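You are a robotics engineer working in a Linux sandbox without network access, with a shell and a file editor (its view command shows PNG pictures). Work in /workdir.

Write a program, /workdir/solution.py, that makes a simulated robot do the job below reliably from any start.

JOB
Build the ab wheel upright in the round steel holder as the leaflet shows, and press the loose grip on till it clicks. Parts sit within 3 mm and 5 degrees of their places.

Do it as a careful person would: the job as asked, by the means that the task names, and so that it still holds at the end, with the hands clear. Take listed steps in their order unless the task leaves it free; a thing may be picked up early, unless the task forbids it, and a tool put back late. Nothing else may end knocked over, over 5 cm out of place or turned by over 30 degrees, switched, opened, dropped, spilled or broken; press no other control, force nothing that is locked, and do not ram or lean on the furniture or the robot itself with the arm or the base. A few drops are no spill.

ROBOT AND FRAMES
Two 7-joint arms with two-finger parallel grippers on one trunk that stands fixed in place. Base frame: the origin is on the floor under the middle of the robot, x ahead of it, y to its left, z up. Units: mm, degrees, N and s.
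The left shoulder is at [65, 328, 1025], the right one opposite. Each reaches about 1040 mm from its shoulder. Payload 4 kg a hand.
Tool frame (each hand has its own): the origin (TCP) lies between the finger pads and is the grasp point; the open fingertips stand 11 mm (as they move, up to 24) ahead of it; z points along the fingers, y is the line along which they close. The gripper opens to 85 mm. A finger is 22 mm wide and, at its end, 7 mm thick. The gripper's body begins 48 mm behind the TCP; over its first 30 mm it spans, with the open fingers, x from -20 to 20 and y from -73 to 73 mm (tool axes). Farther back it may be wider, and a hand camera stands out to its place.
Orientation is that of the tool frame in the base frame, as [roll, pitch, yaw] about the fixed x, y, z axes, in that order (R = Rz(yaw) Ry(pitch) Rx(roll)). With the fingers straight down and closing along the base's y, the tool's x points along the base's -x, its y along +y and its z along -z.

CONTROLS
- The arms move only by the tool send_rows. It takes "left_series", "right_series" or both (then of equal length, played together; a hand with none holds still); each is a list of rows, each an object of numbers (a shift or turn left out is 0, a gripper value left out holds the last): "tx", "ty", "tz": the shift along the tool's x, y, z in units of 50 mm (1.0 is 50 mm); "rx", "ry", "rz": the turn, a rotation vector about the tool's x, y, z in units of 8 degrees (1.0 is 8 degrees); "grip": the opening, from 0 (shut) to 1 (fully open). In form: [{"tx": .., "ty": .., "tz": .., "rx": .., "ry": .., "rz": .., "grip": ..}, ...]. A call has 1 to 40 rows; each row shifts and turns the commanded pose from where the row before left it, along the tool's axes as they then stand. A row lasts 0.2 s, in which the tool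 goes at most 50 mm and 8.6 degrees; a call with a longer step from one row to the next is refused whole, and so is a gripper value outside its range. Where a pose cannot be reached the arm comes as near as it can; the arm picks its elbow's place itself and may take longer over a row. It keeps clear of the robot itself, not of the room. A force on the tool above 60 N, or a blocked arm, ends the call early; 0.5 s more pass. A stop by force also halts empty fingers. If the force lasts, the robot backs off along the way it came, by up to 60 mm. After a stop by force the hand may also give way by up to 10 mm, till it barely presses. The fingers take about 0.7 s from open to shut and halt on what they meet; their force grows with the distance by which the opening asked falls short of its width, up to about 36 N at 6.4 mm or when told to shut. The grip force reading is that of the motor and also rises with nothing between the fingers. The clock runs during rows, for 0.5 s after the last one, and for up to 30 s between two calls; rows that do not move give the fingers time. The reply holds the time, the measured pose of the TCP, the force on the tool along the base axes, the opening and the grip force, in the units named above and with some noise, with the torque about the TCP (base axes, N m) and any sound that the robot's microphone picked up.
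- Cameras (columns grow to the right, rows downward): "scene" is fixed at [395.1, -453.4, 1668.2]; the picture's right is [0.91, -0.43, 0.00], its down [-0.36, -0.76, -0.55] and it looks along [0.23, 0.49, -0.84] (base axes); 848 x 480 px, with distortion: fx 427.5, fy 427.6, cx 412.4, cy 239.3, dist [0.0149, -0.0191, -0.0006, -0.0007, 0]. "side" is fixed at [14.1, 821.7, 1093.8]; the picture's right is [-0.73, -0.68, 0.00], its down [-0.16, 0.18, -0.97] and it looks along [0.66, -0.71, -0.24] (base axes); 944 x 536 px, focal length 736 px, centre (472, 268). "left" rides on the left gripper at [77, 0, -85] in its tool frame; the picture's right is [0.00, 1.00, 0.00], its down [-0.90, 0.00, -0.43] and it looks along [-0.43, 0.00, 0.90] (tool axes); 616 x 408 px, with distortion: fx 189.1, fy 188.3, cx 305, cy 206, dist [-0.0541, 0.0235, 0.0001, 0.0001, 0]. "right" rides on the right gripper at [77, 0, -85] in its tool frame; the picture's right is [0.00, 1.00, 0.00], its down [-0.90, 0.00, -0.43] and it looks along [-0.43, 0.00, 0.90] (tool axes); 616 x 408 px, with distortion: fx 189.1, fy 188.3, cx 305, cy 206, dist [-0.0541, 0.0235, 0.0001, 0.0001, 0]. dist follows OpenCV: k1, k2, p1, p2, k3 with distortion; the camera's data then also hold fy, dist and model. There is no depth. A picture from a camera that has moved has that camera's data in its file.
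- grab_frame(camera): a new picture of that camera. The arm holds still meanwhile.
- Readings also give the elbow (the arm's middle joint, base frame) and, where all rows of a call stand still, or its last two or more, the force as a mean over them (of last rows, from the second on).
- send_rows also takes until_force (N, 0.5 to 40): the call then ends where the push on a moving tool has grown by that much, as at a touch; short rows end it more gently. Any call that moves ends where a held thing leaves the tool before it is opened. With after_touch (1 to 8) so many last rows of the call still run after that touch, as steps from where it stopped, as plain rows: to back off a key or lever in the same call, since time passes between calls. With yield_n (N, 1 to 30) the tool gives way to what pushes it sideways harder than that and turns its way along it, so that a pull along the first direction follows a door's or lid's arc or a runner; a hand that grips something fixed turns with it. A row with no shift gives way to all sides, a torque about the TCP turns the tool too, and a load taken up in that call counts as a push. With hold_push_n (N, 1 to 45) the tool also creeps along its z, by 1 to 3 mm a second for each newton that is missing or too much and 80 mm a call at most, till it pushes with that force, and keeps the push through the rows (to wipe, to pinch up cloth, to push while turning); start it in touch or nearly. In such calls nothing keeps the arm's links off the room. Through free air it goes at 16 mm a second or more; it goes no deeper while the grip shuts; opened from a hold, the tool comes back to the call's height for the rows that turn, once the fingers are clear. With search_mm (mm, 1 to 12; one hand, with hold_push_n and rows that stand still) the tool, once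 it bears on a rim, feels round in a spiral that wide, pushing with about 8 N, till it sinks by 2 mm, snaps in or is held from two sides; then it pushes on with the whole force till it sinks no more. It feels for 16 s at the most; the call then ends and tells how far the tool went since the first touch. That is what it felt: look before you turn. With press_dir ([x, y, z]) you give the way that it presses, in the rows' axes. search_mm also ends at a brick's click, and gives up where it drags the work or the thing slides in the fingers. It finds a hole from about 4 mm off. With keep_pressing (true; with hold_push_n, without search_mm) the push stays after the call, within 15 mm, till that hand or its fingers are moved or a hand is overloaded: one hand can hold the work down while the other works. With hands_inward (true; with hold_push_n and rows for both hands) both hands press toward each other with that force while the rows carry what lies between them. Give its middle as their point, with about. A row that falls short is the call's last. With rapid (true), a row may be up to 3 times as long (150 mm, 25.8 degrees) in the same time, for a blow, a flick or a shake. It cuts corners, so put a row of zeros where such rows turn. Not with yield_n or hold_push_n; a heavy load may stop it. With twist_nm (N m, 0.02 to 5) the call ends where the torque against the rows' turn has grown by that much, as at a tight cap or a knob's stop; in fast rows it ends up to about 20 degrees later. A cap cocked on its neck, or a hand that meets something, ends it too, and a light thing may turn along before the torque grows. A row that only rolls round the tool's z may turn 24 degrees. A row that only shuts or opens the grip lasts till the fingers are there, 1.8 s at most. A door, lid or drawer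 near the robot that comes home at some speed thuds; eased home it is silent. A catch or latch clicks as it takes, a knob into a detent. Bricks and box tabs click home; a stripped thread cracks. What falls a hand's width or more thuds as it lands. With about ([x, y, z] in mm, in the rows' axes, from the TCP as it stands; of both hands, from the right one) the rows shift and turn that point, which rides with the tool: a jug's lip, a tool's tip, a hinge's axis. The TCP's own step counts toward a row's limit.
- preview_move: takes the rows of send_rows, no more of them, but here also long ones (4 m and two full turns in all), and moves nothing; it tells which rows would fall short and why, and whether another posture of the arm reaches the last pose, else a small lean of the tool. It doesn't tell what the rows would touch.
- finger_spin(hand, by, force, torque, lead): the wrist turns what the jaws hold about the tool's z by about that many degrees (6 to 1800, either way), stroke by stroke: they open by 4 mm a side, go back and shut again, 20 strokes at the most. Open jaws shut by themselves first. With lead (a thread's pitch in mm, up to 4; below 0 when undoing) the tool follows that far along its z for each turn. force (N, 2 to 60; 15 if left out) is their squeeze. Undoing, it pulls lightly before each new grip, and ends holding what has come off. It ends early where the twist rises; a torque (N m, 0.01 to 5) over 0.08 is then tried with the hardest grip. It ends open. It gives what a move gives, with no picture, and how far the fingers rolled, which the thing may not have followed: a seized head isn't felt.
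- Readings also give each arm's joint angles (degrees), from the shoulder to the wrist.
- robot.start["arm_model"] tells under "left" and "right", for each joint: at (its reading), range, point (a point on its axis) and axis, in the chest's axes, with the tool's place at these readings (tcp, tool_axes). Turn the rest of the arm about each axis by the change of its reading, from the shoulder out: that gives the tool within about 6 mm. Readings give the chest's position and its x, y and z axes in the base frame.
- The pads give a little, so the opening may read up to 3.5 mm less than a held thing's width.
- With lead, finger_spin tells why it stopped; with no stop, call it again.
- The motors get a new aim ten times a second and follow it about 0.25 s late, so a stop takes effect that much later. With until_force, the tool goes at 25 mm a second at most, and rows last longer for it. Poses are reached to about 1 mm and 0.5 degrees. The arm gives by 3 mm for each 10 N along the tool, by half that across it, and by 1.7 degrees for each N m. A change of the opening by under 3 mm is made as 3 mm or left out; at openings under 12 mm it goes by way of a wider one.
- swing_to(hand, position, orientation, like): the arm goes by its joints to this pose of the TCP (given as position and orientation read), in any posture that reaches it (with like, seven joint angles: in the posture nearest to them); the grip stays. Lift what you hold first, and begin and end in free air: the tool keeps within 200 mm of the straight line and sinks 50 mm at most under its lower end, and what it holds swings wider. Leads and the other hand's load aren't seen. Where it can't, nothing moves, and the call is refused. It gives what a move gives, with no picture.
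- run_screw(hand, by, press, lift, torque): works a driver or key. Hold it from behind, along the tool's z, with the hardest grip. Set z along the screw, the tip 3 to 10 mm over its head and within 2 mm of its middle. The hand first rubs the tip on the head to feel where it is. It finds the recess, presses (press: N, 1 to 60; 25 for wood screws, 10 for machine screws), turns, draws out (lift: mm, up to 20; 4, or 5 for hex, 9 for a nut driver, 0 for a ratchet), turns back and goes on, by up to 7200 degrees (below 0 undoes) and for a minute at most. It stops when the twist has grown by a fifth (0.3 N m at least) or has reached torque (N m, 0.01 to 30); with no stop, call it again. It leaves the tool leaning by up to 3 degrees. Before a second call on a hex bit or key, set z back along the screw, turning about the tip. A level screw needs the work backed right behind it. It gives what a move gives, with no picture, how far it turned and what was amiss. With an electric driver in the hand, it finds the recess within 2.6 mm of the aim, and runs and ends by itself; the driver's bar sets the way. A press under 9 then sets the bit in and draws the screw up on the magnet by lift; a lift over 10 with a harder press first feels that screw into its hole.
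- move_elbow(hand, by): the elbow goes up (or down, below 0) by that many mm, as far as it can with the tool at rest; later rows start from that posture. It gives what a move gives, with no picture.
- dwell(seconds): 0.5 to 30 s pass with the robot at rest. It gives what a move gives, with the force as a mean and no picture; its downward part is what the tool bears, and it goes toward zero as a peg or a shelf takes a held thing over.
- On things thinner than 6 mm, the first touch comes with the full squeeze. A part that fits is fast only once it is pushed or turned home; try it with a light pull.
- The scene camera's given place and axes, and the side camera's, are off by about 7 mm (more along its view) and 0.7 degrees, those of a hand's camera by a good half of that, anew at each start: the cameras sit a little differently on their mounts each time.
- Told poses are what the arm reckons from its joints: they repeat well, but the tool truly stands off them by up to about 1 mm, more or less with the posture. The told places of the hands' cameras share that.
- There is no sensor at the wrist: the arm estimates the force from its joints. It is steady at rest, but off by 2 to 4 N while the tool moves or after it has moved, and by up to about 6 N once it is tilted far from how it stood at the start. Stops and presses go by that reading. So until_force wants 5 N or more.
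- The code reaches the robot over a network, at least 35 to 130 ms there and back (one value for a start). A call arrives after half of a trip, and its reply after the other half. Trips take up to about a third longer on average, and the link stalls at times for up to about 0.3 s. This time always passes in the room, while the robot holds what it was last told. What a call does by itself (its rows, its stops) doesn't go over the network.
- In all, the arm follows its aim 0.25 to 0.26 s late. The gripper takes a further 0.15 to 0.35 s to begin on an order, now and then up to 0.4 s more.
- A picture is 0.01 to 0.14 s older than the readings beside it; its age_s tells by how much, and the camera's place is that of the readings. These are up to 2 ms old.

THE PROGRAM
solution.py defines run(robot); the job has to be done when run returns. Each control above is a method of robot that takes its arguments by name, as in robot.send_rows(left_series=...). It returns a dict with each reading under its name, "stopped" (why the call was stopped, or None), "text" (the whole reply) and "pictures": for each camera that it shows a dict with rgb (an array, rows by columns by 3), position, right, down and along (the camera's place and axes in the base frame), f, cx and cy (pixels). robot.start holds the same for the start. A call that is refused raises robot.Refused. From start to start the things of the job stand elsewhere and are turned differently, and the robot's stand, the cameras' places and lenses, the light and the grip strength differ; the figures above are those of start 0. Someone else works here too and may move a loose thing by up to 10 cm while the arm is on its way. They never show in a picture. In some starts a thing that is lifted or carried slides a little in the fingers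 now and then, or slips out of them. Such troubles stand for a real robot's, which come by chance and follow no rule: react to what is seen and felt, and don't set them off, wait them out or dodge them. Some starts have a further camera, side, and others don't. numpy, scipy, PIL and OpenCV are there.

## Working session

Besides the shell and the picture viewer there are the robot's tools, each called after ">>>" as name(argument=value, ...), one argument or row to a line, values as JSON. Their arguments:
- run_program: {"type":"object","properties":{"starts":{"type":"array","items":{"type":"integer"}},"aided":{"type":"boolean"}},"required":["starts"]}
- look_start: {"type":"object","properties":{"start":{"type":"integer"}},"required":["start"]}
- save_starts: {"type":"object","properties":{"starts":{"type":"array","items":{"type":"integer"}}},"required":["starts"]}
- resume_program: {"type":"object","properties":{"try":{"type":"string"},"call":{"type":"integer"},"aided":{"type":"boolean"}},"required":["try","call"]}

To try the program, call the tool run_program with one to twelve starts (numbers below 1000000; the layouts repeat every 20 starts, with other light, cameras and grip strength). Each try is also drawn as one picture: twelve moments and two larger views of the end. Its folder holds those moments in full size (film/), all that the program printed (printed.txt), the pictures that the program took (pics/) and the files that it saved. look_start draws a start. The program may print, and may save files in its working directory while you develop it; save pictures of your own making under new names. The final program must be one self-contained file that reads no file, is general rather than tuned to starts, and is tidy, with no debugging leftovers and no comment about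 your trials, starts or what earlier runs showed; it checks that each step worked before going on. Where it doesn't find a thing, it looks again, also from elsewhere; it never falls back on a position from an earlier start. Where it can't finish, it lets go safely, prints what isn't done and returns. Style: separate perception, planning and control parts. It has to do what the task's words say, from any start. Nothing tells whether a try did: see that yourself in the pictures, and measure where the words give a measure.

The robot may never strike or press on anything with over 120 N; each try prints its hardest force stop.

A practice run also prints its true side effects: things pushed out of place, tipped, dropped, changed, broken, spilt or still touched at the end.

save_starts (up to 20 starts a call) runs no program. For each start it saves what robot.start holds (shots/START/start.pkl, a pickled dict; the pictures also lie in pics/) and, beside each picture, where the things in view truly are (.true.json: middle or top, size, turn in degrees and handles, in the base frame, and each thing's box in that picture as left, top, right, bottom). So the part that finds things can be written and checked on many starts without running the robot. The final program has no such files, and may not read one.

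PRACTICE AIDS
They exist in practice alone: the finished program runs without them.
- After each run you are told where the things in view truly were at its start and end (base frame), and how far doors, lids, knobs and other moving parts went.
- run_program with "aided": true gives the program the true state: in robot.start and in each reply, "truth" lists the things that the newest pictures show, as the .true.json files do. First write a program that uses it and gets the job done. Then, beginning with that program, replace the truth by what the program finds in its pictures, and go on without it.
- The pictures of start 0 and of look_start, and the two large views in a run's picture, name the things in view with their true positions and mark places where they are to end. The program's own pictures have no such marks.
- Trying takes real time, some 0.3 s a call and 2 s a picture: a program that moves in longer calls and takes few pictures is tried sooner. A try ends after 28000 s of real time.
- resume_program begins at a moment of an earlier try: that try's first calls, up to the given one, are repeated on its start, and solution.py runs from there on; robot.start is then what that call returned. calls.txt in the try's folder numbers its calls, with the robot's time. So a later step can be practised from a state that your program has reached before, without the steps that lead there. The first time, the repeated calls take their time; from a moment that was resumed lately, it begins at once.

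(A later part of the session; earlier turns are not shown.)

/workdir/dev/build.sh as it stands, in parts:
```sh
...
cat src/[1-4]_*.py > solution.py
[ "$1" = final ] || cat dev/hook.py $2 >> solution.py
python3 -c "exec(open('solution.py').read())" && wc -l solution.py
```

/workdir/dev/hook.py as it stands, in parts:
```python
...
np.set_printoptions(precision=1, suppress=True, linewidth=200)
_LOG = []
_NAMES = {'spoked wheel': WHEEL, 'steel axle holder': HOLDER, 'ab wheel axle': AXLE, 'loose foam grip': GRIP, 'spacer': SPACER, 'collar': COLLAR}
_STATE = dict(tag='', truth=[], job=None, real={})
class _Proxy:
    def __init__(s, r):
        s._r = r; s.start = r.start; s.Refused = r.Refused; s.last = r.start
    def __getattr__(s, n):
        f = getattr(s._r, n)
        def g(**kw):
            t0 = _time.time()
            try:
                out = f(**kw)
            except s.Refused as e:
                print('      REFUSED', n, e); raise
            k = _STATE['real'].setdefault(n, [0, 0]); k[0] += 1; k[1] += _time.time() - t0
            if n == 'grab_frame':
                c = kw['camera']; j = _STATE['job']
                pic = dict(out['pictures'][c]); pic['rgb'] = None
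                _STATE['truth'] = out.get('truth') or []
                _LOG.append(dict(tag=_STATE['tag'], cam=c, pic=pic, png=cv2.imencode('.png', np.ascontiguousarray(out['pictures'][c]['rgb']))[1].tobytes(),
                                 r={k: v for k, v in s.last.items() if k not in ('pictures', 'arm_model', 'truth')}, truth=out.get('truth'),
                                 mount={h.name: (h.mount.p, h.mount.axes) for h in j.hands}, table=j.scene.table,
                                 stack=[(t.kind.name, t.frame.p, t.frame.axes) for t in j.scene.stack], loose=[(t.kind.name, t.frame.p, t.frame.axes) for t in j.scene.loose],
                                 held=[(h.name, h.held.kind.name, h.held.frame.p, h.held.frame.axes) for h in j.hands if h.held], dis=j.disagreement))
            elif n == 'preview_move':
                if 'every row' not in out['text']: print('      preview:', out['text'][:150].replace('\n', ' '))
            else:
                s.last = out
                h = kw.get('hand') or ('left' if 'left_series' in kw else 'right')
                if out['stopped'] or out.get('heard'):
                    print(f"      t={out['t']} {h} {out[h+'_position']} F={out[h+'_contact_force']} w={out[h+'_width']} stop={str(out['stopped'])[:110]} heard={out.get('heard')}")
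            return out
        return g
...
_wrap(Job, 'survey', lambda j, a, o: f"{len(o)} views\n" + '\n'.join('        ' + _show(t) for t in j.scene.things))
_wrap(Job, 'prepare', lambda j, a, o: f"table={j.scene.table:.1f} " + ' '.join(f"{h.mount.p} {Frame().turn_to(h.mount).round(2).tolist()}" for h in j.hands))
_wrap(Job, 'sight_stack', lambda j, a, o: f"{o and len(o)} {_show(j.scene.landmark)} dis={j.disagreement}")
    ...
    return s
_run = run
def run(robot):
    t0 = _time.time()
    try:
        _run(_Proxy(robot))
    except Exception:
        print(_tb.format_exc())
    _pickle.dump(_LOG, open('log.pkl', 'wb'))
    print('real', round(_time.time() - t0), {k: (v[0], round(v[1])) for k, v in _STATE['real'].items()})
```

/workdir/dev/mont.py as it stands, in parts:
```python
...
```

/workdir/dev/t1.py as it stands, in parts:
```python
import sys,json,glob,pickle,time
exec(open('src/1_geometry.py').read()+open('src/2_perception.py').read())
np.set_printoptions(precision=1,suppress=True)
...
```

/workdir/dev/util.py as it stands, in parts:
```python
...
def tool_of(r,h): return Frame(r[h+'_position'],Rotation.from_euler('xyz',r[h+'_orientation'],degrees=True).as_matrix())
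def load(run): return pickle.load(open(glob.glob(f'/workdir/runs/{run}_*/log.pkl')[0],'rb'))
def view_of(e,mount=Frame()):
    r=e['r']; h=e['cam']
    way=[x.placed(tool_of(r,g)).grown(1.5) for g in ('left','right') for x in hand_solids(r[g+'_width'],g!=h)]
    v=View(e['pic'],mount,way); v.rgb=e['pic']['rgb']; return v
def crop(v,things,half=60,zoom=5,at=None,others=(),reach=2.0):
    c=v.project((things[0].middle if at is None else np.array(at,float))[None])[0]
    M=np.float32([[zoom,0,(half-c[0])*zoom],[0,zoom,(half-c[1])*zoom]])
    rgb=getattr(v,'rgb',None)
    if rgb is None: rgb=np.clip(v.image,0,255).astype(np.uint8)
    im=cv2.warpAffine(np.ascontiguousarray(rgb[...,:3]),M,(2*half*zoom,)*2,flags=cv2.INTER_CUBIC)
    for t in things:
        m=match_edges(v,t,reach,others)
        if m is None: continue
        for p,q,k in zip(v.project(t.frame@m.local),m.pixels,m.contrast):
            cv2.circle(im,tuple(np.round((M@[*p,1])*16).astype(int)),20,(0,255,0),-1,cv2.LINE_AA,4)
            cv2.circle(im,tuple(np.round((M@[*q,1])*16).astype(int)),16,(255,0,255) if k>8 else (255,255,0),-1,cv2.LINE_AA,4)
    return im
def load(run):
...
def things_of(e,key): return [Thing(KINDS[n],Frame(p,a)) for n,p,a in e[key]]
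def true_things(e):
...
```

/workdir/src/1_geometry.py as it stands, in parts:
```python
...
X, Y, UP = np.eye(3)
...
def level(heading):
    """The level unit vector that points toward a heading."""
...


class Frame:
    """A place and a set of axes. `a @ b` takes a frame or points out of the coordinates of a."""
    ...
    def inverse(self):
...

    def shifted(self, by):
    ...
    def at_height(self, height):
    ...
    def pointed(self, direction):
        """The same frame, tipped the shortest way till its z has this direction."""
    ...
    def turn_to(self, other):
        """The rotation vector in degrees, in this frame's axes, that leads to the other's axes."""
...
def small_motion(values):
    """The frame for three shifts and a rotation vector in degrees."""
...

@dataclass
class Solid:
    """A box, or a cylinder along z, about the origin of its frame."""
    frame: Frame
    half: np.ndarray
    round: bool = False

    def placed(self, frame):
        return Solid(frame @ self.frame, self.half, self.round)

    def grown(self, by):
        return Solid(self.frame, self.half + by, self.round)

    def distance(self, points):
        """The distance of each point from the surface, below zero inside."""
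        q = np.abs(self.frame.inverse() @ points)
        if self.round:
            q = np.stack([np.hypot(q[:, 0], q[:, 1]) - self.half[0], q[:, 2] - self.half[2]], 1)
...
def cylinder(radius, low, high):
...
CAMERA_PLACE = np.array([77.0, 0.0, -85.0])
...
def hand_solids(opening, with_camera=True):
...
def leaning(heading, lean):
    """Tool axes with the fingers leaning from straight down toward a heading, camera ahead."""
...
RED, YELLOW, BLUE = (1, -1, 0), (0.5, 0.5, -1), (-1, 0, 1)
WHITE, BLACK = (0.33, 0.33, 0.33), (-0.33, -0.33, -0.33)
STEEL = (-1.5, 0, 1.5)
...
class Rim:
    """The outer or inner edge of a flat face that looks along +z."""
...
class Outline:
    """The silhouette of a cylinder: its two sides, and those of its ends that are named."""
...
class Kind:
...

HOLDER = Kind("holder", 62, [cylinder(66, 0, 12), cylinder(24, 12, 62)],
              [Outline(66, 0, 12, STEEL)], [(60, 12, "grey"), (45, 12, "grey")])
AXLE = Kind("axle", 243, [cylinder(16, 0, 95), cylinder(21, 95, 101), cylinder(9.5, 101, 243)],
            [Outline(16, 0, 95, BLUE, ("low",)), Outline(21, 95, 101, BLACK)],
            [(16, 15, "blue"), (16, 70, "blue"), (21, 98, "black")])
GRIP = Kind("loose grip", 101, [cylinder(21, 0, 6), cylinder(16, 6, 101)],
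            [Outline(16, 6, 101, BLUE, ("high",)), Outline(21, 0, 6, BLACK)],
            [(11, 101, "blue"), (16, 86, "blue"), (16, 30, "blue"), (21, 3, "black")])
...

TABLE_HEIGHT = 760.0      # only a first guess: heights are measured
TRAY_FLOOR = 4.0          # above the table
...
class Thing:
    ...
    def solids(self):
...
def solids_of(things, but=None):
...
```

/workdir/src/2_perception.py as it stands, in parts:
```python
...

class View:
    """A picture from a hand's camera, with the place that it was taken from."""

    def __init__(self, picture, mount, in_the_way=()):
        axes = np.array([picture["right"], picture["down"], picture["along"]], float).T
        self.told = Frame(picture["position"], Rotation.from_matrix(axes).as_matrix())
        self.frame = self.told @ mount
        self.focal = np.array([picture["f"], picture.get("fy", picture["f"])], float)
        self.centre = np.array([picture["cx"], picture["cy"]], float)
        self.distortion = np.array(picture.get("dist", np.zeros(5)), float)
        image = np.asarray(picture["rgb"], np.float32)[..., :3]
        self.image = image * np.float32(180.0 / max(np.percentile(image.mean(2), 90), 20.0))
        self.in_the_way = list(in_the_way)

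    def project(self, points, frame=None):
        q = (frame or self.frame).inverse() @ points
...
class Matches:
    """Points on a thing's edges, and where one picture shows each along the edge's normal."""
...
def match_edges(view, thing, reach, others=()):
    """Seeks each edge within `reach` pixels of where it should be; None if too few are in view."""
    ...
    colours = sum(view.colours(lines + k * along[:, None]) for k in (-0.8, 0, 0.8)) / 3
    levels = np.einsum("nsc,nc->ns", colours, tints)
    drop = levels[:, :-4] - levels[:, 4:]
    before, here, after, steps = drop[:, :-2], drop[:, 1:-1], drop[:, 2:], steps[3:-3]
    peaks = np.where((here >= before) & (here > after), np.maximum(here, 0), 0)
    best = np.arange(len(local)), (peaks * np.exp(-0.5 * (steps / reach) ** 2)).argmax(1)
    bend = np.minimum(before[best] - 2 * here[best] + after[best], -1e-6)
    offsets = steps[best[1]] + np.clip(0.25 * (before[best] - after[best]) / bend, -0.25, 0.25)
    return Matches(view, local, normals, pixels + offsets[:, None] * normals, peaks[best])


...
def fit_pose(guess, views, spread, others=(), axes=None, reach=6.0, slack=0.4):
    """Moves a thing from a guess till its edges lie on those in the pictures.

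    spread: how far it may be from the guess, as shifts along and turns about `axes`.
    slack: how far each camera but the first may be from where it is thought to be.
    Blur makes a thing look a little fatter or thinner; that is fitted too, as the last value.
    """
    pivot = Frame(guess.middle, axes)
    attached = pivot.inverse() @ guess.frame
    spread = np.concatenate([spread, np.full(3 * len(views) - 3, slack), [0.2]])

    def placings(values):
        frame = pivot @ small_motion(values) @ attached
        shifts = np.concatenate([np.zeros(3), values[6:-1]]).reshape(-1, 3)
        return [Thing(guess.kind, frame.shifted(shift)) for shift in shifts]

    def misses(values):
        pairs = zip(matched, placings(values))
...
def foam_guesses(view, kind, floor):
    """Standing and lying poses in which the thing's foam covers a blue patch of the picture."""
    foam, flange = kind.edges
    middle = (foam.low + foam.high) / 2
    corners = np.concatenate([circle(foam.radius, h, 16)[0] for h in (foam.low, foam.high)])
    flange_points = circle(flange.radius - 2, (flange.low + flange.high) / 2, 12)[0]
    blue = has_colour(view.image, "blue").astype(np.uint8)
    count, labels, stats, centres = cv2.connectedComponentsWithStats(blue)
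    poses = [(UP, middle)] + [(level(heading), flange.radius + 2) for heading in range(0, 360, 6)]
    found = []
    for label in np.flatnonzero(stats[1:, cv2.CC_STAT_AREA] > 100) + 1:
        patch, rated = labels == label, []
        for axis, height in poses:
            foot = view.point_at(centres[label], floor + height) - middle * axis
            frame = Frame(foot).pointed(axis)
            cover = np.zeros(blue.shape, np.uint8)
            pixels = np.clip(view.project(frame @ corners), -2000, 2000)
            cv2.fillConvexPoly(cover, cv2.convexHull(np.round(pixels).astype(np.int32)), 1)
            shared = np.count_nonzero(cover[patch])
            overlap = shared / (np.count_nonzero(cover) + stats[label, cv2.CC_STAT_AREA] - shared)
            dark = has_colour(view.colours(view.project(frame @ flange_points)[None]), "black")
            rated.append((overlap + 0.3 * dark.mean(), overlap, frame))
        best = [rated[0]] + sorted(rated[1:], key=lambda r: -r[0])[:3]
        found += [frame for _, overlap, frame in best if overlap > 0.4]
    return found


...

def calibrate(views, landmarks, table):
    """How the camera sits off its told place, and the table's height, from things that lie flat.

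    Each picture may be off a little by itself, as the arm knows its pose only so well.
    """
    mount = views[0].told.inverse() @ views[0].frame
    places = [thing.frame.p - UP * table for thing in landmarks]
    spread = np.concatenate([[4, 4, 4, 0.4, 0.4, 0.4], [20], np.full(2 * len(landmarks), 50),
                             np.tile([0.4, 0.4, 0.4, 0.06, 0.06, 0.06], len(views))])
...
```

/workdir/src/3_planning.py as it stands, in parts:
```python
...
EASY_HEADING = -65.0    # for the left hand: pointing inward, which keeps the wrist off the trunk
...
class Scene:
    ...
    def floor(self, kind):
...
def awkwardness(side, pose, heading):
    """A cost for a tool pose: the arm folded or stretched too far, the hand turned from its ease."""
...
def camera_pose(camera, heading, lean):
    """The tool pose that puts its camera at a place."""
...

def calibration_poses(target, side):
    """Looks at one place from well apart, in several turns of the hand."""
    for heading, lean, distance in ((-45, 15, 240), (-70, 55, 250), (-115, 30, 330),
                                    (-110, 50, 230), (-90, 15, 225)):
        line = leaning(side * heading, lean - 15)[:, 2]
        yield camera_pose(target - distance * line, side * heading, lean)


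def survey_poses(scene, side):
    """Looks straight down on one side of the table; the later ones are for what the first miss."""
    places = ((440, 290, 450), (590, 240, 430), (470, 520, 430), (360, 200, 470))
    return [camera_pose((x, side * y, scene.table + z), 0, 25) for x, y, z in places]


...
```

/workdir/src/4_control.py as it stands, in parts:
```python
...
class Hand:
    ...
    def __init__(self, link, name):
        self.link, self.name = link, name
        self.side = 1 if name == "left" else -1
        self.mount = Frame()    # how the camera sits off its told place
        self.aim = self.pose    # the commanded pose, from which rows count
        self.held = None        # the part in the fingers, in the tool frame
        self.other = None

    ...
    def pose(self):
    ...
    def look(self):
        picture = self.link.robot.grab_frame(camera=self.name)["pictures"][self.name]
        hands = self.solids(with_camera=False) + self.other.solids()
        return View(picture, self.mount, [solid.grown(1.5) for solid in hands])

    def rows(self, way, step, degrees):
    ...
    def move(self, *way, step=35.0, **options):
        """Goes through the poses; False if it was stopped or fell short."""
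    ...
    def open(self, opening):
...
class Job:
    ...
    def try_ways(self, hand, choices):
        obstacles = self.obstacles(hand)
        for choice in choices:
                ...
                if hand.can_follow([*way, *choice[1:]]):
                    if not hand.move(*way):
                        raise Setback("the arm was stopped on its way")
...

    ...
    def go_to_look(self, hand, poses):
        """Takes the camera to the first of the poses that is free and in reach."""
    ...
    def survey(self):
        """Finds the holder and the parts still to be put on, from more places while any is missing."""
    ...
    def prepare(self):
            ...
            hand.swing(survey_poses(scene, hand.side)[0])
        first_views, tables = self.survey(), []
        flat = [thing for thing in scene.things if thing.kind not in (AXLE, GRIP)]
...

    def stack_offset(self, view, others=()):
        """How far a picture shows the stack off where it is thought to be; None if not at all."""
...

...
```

View /workdir/v/a.png

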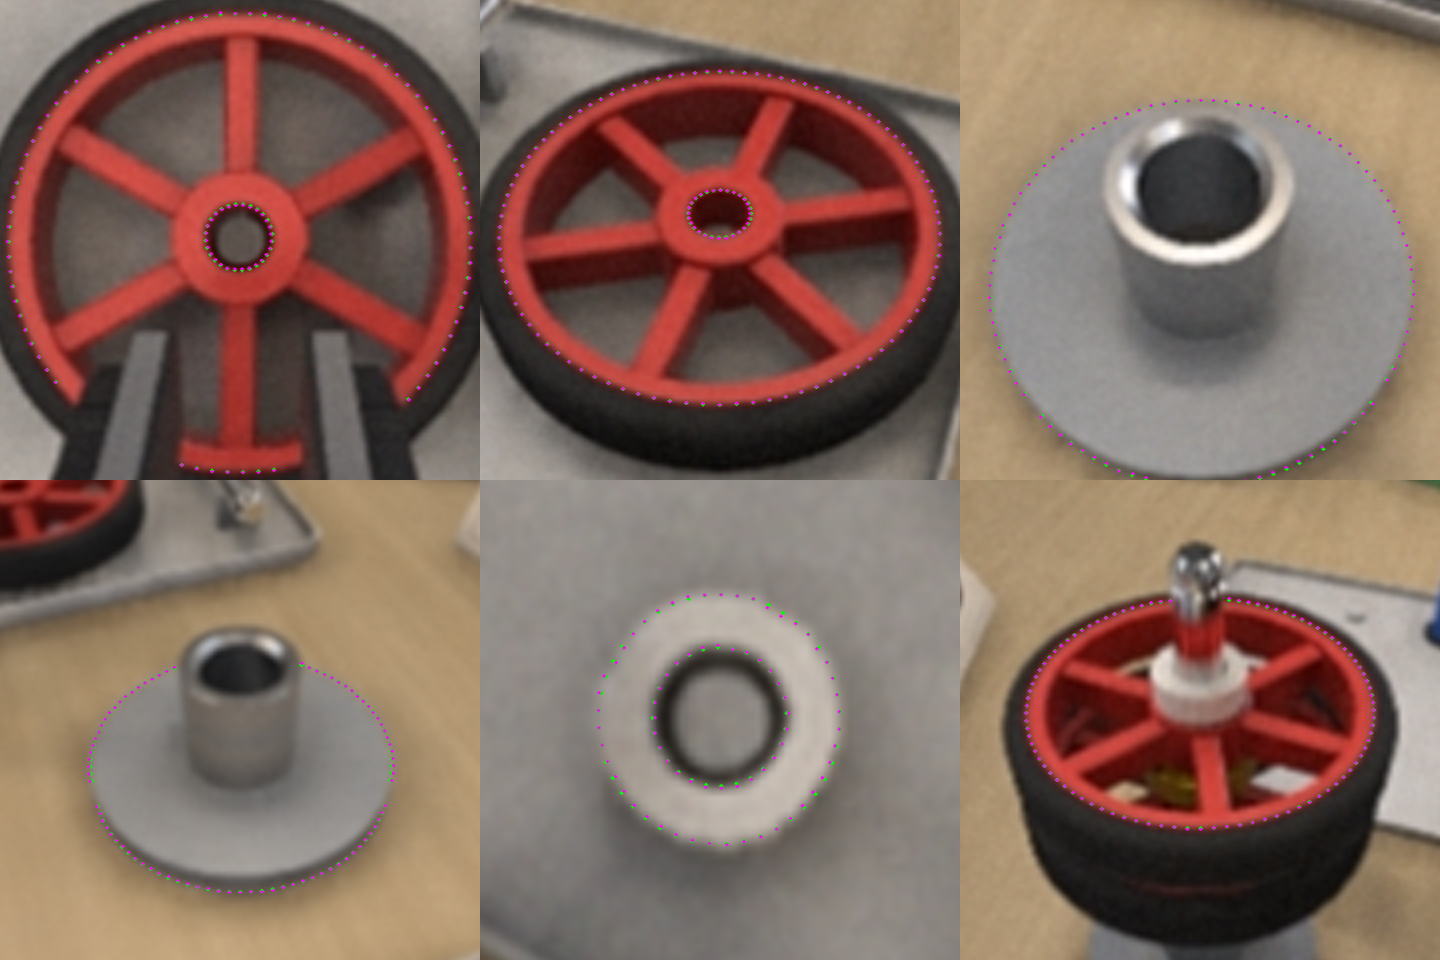

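```bash
cd /workdir; cat > dev/t7.py <<'EOF'
# fit foam sizes with true places
from util import *
MO=pickle.load(open('/workdir/v/mounts.pkl','rb'))
D={AXLE:[],GRIP:[]}
for run in sys.argv[1:]:
    L=load(run)
    for i,e in enumerate(L):
        cam=e['cam']; mo=MO[(run,cam)]; T=tool_of(e['r'],cam); v=view_of(e)
        v.frame=Frame(T@CAMERA_PLACE,v.told.axes)@small_motion(mo)
        TT=true_things(e)
        for t in e['truth']:
            if t['name']=='ab wheel axle' and t['tilt']==90 and t['centre'][2]<795:
                ax=level(t['yaw']-90); TT.append(Thing(AXLE,Frame(np.array(t['centre'])+UP*0.3-121.5*ax).pointed(ax)))
        for t in TT:
            if t.kind not in D or np.linalg.norm(t.middle-v.frame.p)>380: continue
            oth=solids_of(TT,t); s=fit_pose(t,[v],(1,1,1,.3,.3,.3),oth,reach=3)
            m=match_edges(v,s,2.5,oth)
            if m and s.support>0.5:
                m.contrast*=m.contrast>10
                D[t.kind].append((t,m,mo[6]))
for k,items in D.items():
    foam,fl=k.edges[0],k.edges[-1]
    def groups(m):
        rad=np.hypot(m.local[:,0],m.local[:,1]); z=m.local[:,2]
        end=(z<3) if k is AXLE else (z>98)
        return rad,np.where(rad>18,np.where(z>(fl.low+fl.high)/2,3,2),np.where(end,1,0))
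    def res(x):
        r=[]
        for j,(t,m,b) in enumerate(items):
            rad,g=groups(m)
            loc=m.local*np.stack([1+x[2*g]/rad,1+x[2*g]/rad,np.ones(len(rad))],1)+UP*x[2*g+1][:,None]
            r.append(np.sqrt(m.trust)*(((m.view.project(t.frame.shifted(x[8+3*j:11+3*j])@loc)-m.pixels)*m.normals).sum(1)+b))
        return np.concatenate(r+[x[:8]/2,x[8:]/0.6])
    x=least_squares(res,np.zeros(8+3*len(items)),loss='soft_l1',max_nfev=20).x
    print(k.name,len(items),'side',x[0].round(2),'end',x[2:4],'flange low',x[4:6],'high',x[6:8],x[8:].reshape(-1,3).std(0))
EOF
python3 dev/t7.py 008
```

```text
axle 16 side -1.44 end [-2.54  0.3 ] flange low [-1.16  0.03] high [-0.95 -1.23] [0.89 1.18 0.55]
loose grip 10 side -1.23 end [-1.52 -1.14] flange low [-1.2   1.04] high [-0.98  0.91] [0.7  0.53 0.78]
```

```bash
cd /workdir; python3 - <<'EOF'
p='src/1_geometry.py'; s=open(p).read()
i=s.index('HOLDER = Kind('); j=s.index('TABLE_HEIGHT =')
s=s[:i]+'''HOLDER = Kind("holder", 62, [cylinder(65, 0, 12), cylinder(24, 12, 62)],
              [Outline(65.1, 1, 12, STEEL)], [(60, 12, "grey"), (45, 12, "grey")])
AXLE = Kind("axle", 243, [cylinder(14.2, 0, 95), cylinder(20, 95, 100), cylinder(9.5, 100, 243)],
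            [Outline(14.7, 0, 95, BLUE, ()), Outline(13.8, 0.3, 1, BLUE, ("low",)),
             Outline(19.9, 95, 100, BLACK)],
            [(14.2, 15, "blue"), (14.2, 70, "blue"), (19.6, 97.5, "black")])
GRIP = Kind("loose grip", 101, [cylinder(20, 0.8, 6.5), cylinder(14.5, 6.5, 100)],
            [Outline(14.7, 6, 100, BLUE, ()), Outline(14.3, 99, 100, BLUE, ("high",)),
             Outline(19.9, 0.8, 6.5, BLACK)],
            [(10, 100, "blue"), (14.2, 86, "blue"), (14.2, 30, "blue"), (19.6, 3.5, "black")])
COLLAR = Kind("collar", 14, [cylinder(17.5, 0, 14)],
              [Rim(17.2, 13.7, WHITE), Rim(10.2, 13.7, WHITE, True)], [(14, 13.7, "white")])
SPACER = Kind("spacer", 14, [cylinder(23.5, 0, 14)],
              [Rim(23.4, 13.7, YELLOW), Rim(10, 13.7, YELLOW, True)], [(17, 13.7, "yellow")])
WHEEL = Kind("wheel", 26, [cylinder(78, 0, 26)],
             [Rim(67.2, 25.7, RED), Rim(10, 25.7, RED, True)], [(64.5, 25.7, "red")])

'''+s[j:]
open(p,'w').write(s)

p='src/2_perception.py'; s=open(p).read()
s=s.replace('''class View:
    """A picture from a hand's camera, with the place that it was taken from."""

    def __init__(self, picture, mount, in_the_way=()):
        axes = np.array([picture["right"], picture["down"], picture["along"]], float).T
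        self.told = Frame(picture["position"], Rotation.from_matrix(axes).as_matrix())
        self.frame = self.told @ mount
''','''@dataclass
class Camera:
    """What is known of a hand's camera."""
    place: np.ndarray = None    # where it is told to be, in the tool frame
    mount: Frame = Frame()      # how it sits off that place
    bloom: float = 0.3          # by how many pixels its blur widens a thing


class View:
    """A picture from a hand's camera, with the place that it was taken from."""

    def __init__(self, picture, camera, tool, in_the_way):
        axes = np.array([picture["right"], picture["down"], picture["along"]], float).T
        self.camera = camera
        self.told = Frame(tool @ camera.place, Rotation.from_matrix(axes).as_matrix())
        self.frame = self.told @ camera.mount
''')
s=s.replace('''    return Matches(view, local, normals, pixels + offsets[:, None] * normals, peaks[best])
''','''    found = pixels + (offsets - view.camera.bloom)[:, None] * normals
    return Matches(view, local, normals, found, peaks[best])
''')
s=s.replace('''    Blur makes a thing look a little fatter or thinner; that is fitted too, as the last value.
''','''    The thing may look a little fatter or thinner than it is; that is fitted too, as the last value.
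''')
s=s.replace("slack), [0.2]])","slack), [0.15]])")
s=s.replace("    foam, flange = kind.edges\n","    foam, _, flange = kind.edges\n")
i=s.index('def calibrate(')
s=s[:i]+'''def calibrate(cameras, views, landmarks, table):
    """Finds how the cameras sit, from their looks at things that lie flat; gives the table's height.

    Each look may be off a little by itself, as an arm knows its pose only so well.
    """
    spreads = [np.tile([5, 5, 5, 0.4, 0.4, 0.4, 0.15], (len(cameras), 1)), np.full((1, 1), 20),
               np.full((len(landmarks), 2), 50),
               np.tile([0.45, 0.45, 0.45, 0.05, 0.05, 0.05], (len(views), 1))]
    spread = np.concatenate([part.ravel() for part in spreads])
    owners = [[camera is view.camera for camera in cameras].index(True) for view in views]

    def unpack(values):
        parts = np.split(values, np.cumsum([part.size for part in spreads])[:-1])
        mounts, rise, shifts, wobbles = (p.reshape(s.shape) for p, s in zip(parts, spreads))
        places = [Frame(t.frame.p + (*shift, rise.item())) for t, shift in zip(landmarks, shifts)]
        eyes = [view.told @ small_motion(mounts[owner]) @ small_motion(wobble)
                for view, owner, wobble in zip(views, owners, wobbles)]
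        return mounts, rise.item(), places, eyes

    def misses(values):
        mounts, _, places, eyes = unpack(values)
        edges = [np.sqrt(m.trust) * (m.misses(places[j], eyes[i]) + mounts[owners[i], 6])
                 for i, j, m in matched]
        return np.concatenate([*edges, values / spread])

    values = np.zeros(len(spread))
    for reach in (10.0, 4.0):
        matched, (_, _, places, eyes) = [], unpack(values)
        for (i, view), (j, thing) in product(enumerate(views), enumerate(landmarks)):
            view.frame, others = eyes[i], solids_of(landmarks, but=thing)
            guess = Thing(thing.kind, places[j])
            seen = fit_pose(guess, [view], (10, 10, 4, 0.01, 0.01, 0.01), others, reach=reach)
            m = match_edges(view, seen, 1.5, others) if seen.support > 0.85 else None
            if m:
                m.contrast *= np.abs(m.misses(seen.frame)) < 1.0
                matched.append((i, j, m))
        values = least_squares(misses, values, x_scale=spread, loss="soft_l1", f_scale=2,
                               max_nfev=12).x
    mounts, rise, _, _ = unpack(values)
    for camera, mount in zip(cameras, mounts):
        camera.mount, camera.bloom = small_motion(mount), camera.bloom + mount[6]
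    return table + rise
'''
open(p,'w').write(s)

p='src/3_planning.py'; s=open(p).read()
i=s.index('def calibration_poses('); j=s.index('def survey_poses(')
s=s[:i]+'''def calibration_poses(target, side):
    """Looks at one place in well-spread turns of the hand; for each, some poses to choose from."""
    for heading, lean in ((-45, 10), (-60, 60), (-120, 50), (-110, 15)):
        poses = []
        for distance, swerve in product((240, 300, 360), (0, -20, 20, -40)):
            facing = side * (heading + swerve)
            camera = target - distance * leaning(facing, lean - 17)[:, 2]
            poses.append(camera_pose(camera, facing, lean))
        yield sorted(poses, key=lambda pose: awkwardness(side, pose, side * EASY_HEADING) // 30)


'''+s[j:]
open(p,'w').write(s)

p='src/4_control.py'; s=open(p).read()
s=s.replace("        self.mount = Frame()    # how the camera sits off its told place\n","        self.camera = Camera()\n")
s=s.replace('''        hands = self.solids(with_camera=False) + self.other.solids()
        return View(picture, self.mount, [solid.grown(1.5) for solid in hands])
''','''        if self.camera.place is None:
            self.camera.place = self.pose.inverse() @ picture["position"]
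        hands = self.solids(with_camera=False) + self.other.solids()
        return View(picture, self.camera, self.pose, [solid.grown(1.5) for solid in hands])
''')
s=s.replace("if not hand.move(*way):","if not hand.move(*way, way[-1]):")
i=s.index('        first_views, tables = self.survey(), []'); j=s.index('    def stack_offset(')
s=s[:i]+'''        views = self.survey()
        flat = [Thing(thing.kind, Frame(thing.frame.p).at_height(scene.floor(thing.kind)))
                for thing in scene.things if thing.kind not in (AXLE, GRIP)]
        for hand in self.hands:
            wheel = max(flat, key=lambda t: (t.kind is WHEEL, hand.side * t.frame.p[1]))
            for poses in calibration_poses(wheel.middle, hand.side):
                with suppress(Setback):
                    self.go_to_look(hand, poses)
                    views.append(hand.look())
            self.go_to_look(hand, survey_poses(scene, hand.side))
        scene.table = calibrate([hand.camera for hand in self.hands], views, flat, scene.table)
        self.survey()

'''+s[j:]
open(p,'w').write(s)

p='dev/hook.py'; s=open(p).read()
s=s.replace("h.mount.p, h.mount.axes)","h.camera.mount.p, h.camera.mount.axes, h.camera.place, h.camera.bloom)")
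s=s.replace("{h.mount.p} {Frame().turn_to(h.mount).round(2).tolist()}","{h.camera.mount.p} {Frame().turn_to(h.camera.mount).round(2).tolist()} b={h.camera.bloom:.2f}")
s=s.replace("_LOG = []\n","""_LOG = []
import builtins as _b
_TEXT = []
def _d(*a): _TEXT.append(' '.join(str(x) for x in a))
def print(*a):
    _d('>>>', *a)
    if 'in its place' not in str(a[0]): _b.print(*a)
""")
i=s.index('class _Proxy'); j=s.index('_run = run')
s=s[:i]+s[i:j].replace('print(','_d(')+s[j:]
s=s.replace("""    print('real', round(_time.time() - t0), {k: (v[0], round(v[1])) for k, v in _STATE['real'].items()})
""","""    _d('real', round(_time.time() - t0), {k: (v[0], round(v[1])) for k, v in _STATE['real'].items()})
    open('debug.txt', 'w').write('\\n'.join(_TEXT) + '\\n')
""")
open(p,'w').write(s)

p='dev/util.py'; s=open(p).read()
i=s.index('def view_of'); j=s.index('def crop')
s=s[:i]+'''def view_of(e,camera=None):
    r=e['r']; h=e['cam']
    way=[x.placed(tool_of(r,g)).grown(1.5) for g in ('left','right') for x in hand_solids(r[g+'_width'],g!=h)]
    v=View(e['pic'],camera or camera_of(e),tool_of(r,h),way); v.rgb=e['pic']['rgb']; return v
def camera_of(e,cam=None):
    m=e['mount'][cam or e['cam']]
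    place=m[2] if len(m)>2 and m[2] is not None else tool_of(e['r'],cam or e['cam']).inverse()@e['pic']['position']
    return Camera(place,Frame(m[0],m[1]),m[3] if len(m)>2 else 0.3)
'''+s[j:]
open(p,'w').write(s)
EOF
cat > dev/t8.py <<'EOF'
from util import *
L=load('008')
cams={h:Camera(CAMERA_PLACE) for h in ('left','right')}
V=[view_of(e,cams[e['cam']]) for e in L[:12]]
flat=[Thing(t.kind,Frame(t.frame.p).at_height(760 if t.kind is HOLDER else 764)) for t in things_of(L[5],'stack')+things_of(L[5],'loose') if t.kind not in (AXLE,GRIP)]
t0=time.time(); print(calibrate(list(cams.values()),V,flat,760),time.time()-t0)
for c in cams.values(): print(c.mount.p,Frame().turn_to(c.mount),c.bloom)
EOF
python3 dev/t8.py; dev/build.sh
```

```text
759.4754121293912 5.393465280532837
[ 4.02 -0.77  3.57] [ 0.09 -0.05  0.05] 0.3306088888472951
[ 1.09 -1.79  7.52] [ 0.   -0.22  0.36] 0.3508825163094881
1473 solution.py
```

>>> run_program(
  starts=[11,2,5,18,3,10],
  aided=true,
)

```text
start 11: the program ran to its end; ended at 373 s after 257 calls; force stops 0; side effects: none; picture: runs/009_start11/film.png
truly, at the start (base frame, mm): steel axle holder middle [447.0, -34.0, 791.0], turned -58.0 degrees; ab wheel axle middle [502.0, 234.0, 789.0], turned 0.0 degrees; collar middle [415.0, 331.0, 771.0], turned -90.0 degrees; spoked wheel middle [377.0, 195.0, 777.0], turned -90.0 degrees; spacer middle [335.0, 329.0, 771.0], turned -90.0 degrees; spoked wheel middle [377.0, -266.0, 777.0], turned -92.0 degrees; collar middle [411.0, -404.0, 771.0], turned -92.0 degrees; loose foam grip middle [331.0, -402.0, 814.0], turned -92.0 degrees; left ab wheel parts tray middle [415.0, 235.0, 774.0], turned -90.0 degrees; right ab wheel parts tray middle [414.0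, -312.0, 772.0], turned -92.0 degrees; ab wheel leaflet middle [732.0, -142.0, 893.0], turned -110.0 degrees
truly, at the end (base frame, mm): steel axle holder middle [447.0, -34.0, 791.0], turned -58.0 degrees; ab wheel axle middle [502.0, 234.0, 789.0], turned 0.0 degrees; collar middle [415.0, 331.0, 771.0], turned -90.0 degrees; spoked wheel middle [377.0, 195.0, 777.0], turned -90.0 degrees; spacer middle [335.0, 329.0, 771.0], turned -90.0 degrees; spoked wheel middle [377.0, -266.0, 777.0], turned -92.0 degrees; collar middle [411.0, -404.0, 771.0], turned -92.0 degrees; loose foam grip middle [331.0, -402.0, 814.0], turned -92.0 degrees; right ab wheel parts tray middle [414.0, -312.0, 772.0], turned -92.0 degrees; left ab wheel parts tray middle [415.0, 235.0, 774.0], turned -90.0 degrees; ab wheel leaflet middle [732.0, -142.0, 893.0], turned -110.0 degrees
truly, parts that move: table box left latch turns from 0 (shut) to 150 (open) degrees: 148 at the start, 148 to 148 on the way, 148 at the end
axle: it is not between the fingers
axle: it is not between the fingers
axle: it is not between the fingers
axle: it is not between the fingers
axle: it is not between the fingers
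axle: it is not between the fingers
axle: it is not between the fingers
Not finished, as the axle could not be put on. Still to be put on: axle, collar, wheel, spacer, wheel, collar, loose grip.

start 2: the program ran to its end; ended at 367 s after 260 calls; force stops 0; side effects: none; picture: runs/009_start2/film.png
truly, at the start (base frame, mm): steel axle holder middle [657.0, -13.0, 791.0], turned 111.0 degrees; ab wheel axle middle [702.0, 234.0, 789.0], turned 0.0 degrees; collar middle [615.0, 331.0, 771.0], turned -90.0 degrees; spoked wheel middle [577.0, 195.0, 777.0], turned -90.0 degrees; spacer middle [535.0, 329.0, 771.0], turned -90.0 degrees; spoked wheel middle [583.0, -274.0, 777.0], turned -99.0 degrees; collar middle [599.0, -415.0, 771.0], turned -99.0 degrees; loose foam grip middle [520.0, -402.0, 814.0], turned -99.0 degrees; right ab wheel parts tray middle [613.0, -324.0, 772.0], turned -99.0 degrees; left ab wheel parts tray middle [615.0, 235.0, 774.0], turned -90.0 degrees
truly, at the end (base frame, mm): steel axle holder middle [657.0, -13.0, 791.0], turned 111.0 degrees; ab wheel axle middle [702.0, 234.0, 789.0], turned 0.0 degrees; collar middle [615.0, 331.0, 771.0], turned -90.0 degrees; spoked wheel middle [577.0, 195.0, 777.0], turned -90.0 degrees; spacer middle [535.0, 329.0, 771.0], turned -90.0 degrees; spoked wheel middle [583.0, -274.0, 777.0], turned -99.0 degrees; collar middle [599.0, -415.0, 771.0], turned -99.0 degrees; loose foam grip middle [520.0, -402.0, 814.0], turned -99.0 degrees; right ab wheel parts tray middle [613.0, -324.0, 772.0], turned -99.0 degrees; left ab wheel parts tray middle [615.0, 235.0, 774.0], turned -90.0 degrees
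truly, parts that move: table box left latch turns from 0 (shut) to 150 (open) degrees: 148 at the start, 148 to 148 on the way, 148 at the end
axle: it is not between the fingers
axle: it is not between the fingers
axle: it is not between the fingers
axle: it is not between the fingers
axle: it is not between the fingers
axle: it is not between the fingers
axle: it is not between the fingers
Not finished, as the axle could not be put on. Still to be put on: axle, collar, wheel, spacer, wheel, collar, loose grip.

start 5: the program ran to its end; ended at 294 s after 202 calls; force stops 0; side effects: none; picture: runs/009_start5/film.png
truly, at the start (base frame, mm): steel axle holder middle [433.0, 30.0, 791.0], turned 110.0 degrees; ab wheel axle middle [564.0, 271.0, 789.0], turned -2.0 degrees; collar middle [482.0, 371.0, 771.0], turned -92.0 degrees; spoked wheel middle [438.0, 237.0, 777.0], turned -92.0 degrees; spacer middle [402.0, 373.0, 771.0], turned -92.0 degrees; spoked wheel middle [428.0, -225.0, 777.0], turned -93.0 degrees; collar middle [459.0, -364.0, 771.0], turned -93.0 degrees; loose foam grip middle [379.0, -360.0, 814.0], turned -93.0 degrees; left ab wheel parts tray middle [478.0, 275.0, 774.0], turned -92.0 degrees; right ab wheel parts tray middle [464.0, -272.0, 772.0], turned -93.0 degrees; ab wheel leaflet middle [792.0, -121.0, 893.0], turned -101.0 degrees
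truly, at the end (base frame, mm): steel axle holder middle [433.0, 30.0, 791.0], turned 110.0 degrees; ab wheel axle middle [564.0, 271.0, 789.0], turned -2.0 degrees; collar middle [482.0, 371.0, 771.0], turned -92.0 degrees; spoked wheel middle [438.0, 237.0, 777.0], turned -92.0 degrees; spacer middle [402.0, 373.0, 771.0], turned -92.0 degrees; spoked wheel middle [428.0, -225.0, 777.0], turned -93.0 degrees; collar middle [459.0, -364.0, 771.0], turned -93.0 degrees; loose foam grip middle [379.0, -360.0, 814.0], turned -93.0 degrees; right ab wheel parts tray middle [464.0, -272.0, 772.0], turned -93.0 degrees; left ab wheel parts tray middle [478.0, 275.0, 774.0], turned -92.0 degrees
truly, parts that move: table box left latch turns from 0 (shut) to 150 (open) degrees: 148 at the start, 148 to 148 on the way, 148 at the end
axle: the arm finds no way there
axle: the arm finds no way there
axle: the arm finds no way there
axle: the arm finds no way there
axle: the arm finds no way there
axle: the arm finds no way there
axle: the arm finds no way there
Not finished, as the axle could not be put on. Still to be put on: axle, collar, wheel, spacer, wheel, collar, loose grip.

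start 18: the program ran to its end; ended at 563 s after 338 calls; force stops 0; side effects: none; picture: runs/009_start18/film.png
truly, at the start (base frame, mm): steel axle holder middle [614.0, -115.0, 791.0], turned 100.0 degrees; ab wheel axle middle [658.0, 165.0, 789.0], turned -7.0 degrees; collar middle [584.0, 271.0, 771.0], turned -97.0 degrees; spoked wheel middle [530.0, 141.0, 777.0], turned -97.0 degrees; spacer middle [504.0, 279.0, 771.0], turned -97.0 degrees; spoked wheel middle [523.0, -317.0, 777.0], turned -87.0 degrees; collar middle [568.0, -452.0, 771.0], turned -87.0 degrees; loose foam grip middle [488.0, -456.0, 814.0], turned -87.0 degrees; left ab wheel parts tray middle [573.0, 176.0, 774.0], turned -97.0 degrees; right ab wheel parts tray middle [563.0, -360.0, 772.0], turned -87.0 degrees
truly, at the end (base frame, mm): steel axle holder middle [614.0, -115.0, 791.0], turned 100.0 degrees; ab wheel axle middle [614.0, -115.0, 895.0], turned -62.0 degrees; collar middle [614.0, -116.0, 882.0], turned -99.0 degrees; spoked wheel middle [530.0, 141.0, 777.0], turned -97.0 degrees; spacer middle [504.0, 279.0, 771.0], turned -97.0 degrees; spoked wheel middle [523.0, -317.0, 777.0], turned -87.0 degrees; collar middle [613.0, -115.0, 896.0], turned -102.0 degrees; loose foam grip middle [488.0, -456.0, 814.0], turned -87.0 degrees; left ab wheel parts tray middle [573.0, 176.0, 774.0], turned -97.0 degrees
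truly, parts that move: table box left latch turns from 0 (shut) to 150 (open) degrees: 148 at the start, 148 to 148 on the way, 148 at the end
collar: it is not to be seen
collar: it is not to be seen
collar: it is not to be seen
collar: it is not to be seen
collar: it is not to be seen
Not finished, as the collar could not be put on. Still to be put on: collar, wheel, spacer, wheel, collar, loose grip.

start 3: the program ran to its end; ended at 837 s after 547 calls; force stops 0; side effects: none; picture: runs/009_start3/film.png
truly, at the start (base frame, mm): steel axle holder middle [466.0, -90.0, 791.0], turned -136.0 degrees; ab wheel axle middle [551.0, 180.0, 789.0], turned -2.0 degrees; collar middle [468.0, 280.0, 771.0], turned -92.0 degrees; spoked wheel middle [425.0, 145.0, 777.0], turned -92.0 degrees; spacer middle [388.0, 281.0, 771.0], turned -92.0 degrees; spoked wheel middle [429.0, -320.0, 777.0], turned -93.0 degrees; collar middle [461.0, -458.0, 771.0], turned -93.0 degrees; loose foam grip middle [381.0, -455.0, 814.0], turned -93.0 degrees; left ab wheel parts tray middle [465.0, 184.0, 774.0], turned -92.0 degrees; right ab wheel parts tray middle [465.0, -366.0, 772.0], turned -93.0 degrees; ab wheel leaflet middle [791.0, -166.0, 893.0], turned -99.0 degrees
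truly, at the end (base frame, mm): steel axle holder middle [466.0, -90.0, 791.0], turned -136.0 degrees; ab wheel axle middle [466.0, -90.0, 895.0], turned -77.0 degrees; collar middle [466.0, -90.0, 882.0], turned -92.0 degrees; spoked wheel middle [425.0, 145.0, 777.0], turned -92.0 degrees; spacer middle [388.0, 281.0, 771.0], turned -92.0 degrees; spoked wheel middle [429.0, -320.0, 777.0], turned -93.0 degrees; collar middle [466.0, -91.0, 896.0], turned -95.0 degrees; loose foam grip middle [381.0, -455.0, 814.0], turned -93.0 degrees; left ab wheel parts tray middle [465.0, 184.0, 774.0], turned -92.0 degrees; right ab wheel parts tray middle [465.0, -366.0, 772.0], turned -93.0 degrees
truly, parts that move: table box left latch turns from 0 (shut) to 150 (open) degrees: 148 at the start, 148 to 148 on the way, 148 at the end
axle: it is not between the fingers
axle: it is not between the fingers
axle: it is not between the fingers
axle: it is not between the fingers
axle: it is not between the fingers
axle: it is not between the fingers
collar: it is not to be seen
collar: it is not to be seen
collar: it is not to be seen
collar: it is not to be seen
collar: it is not to be seen
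Not finished, as the collar could not be put on. Still to be put on: collar, wheel, spacer, wheel, collar, loose grip.

start 10: the program ran to its end; ended at 262 s after 196 calls; force stops 0; side effects: none; picture: runs/009_start10/film.png
truly, at the start (base frame, mm): steel axle holder middle [424.0, -35.0, 791.0], turned -179.0 degrees; ab wheel axle middle [557.0, 236.0, 789.0], turned 1.0 degrees; collar middle [468.0, 331.0, 771.0], turned -89.0 degrees; spoked wheel middle [433.0, 194.0, 777.0], turned -89.0 degrees; spacer middle [388.0, 327.0, 771.0], turned -89.0 degrees; spoked wheel middle [457.0, -268.0, 777.0], turned 99.0 degrees; collar middle [489.0, -404.0, 771.0], turned -78.0 degrees; loose foam grip middle [411.0, -421.0, 814.0], turned -78.0 degrees; left ab wheel parts tray middle [470.0, 235.0, 774.0], turned -89.0 degrees; right ab wheel parts tray middle [470.0, -314.0, 772.0], turned -78.0 degrees
truly, at the end (base frame, mm): steel axle holder middle [424.0, -35.0, 791.0], turned -179.0 degrees; ab wheel axle middle [557.0, 236.0, 789.0], turned 1.0 degrees; collar middle [468.0, 331.0, 771.0], turned -89.0 degrees; spoked wheel middle [433.0, 194.0, 777.0], turned -89.0 degrees; spacer middle [388.0, 327.0, 771.0], turned -89.0 degrees; spoked wheel middle [457.0, -268.0, 777.0], turned 99.0 degrees; collar middle [489.0, -404.0, 771.0], turned -78.0 degrees; loose foam grip middle [411.0, -421.0, 814.0], turned -78.0 degrees; right ab wheel parts tray middle [470.0, -314.0, 772.0], turned -78.0 degrees; left ab wheel parts tray middle [470.0, 235.0, 774.0], turned -89.0 degrees
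truly, parts that move: table box left latch turns from 0 (shut) to 150 (open) degrees: 148 at the start, 148 to 148 on the way, 148 at the end
axle: the arm finds no way there
axle: the arm finds no way there
axle: the arm finds no way there
axle: the arm finds no way there
axle: the arm finds no way there
axle: the arm finds no way there
axle: the arm finds no way there
Not finished, as the axle could not be put on. Still to be put on: axle, collar, wheel, spacer, wheel, collar, loose grip.
```

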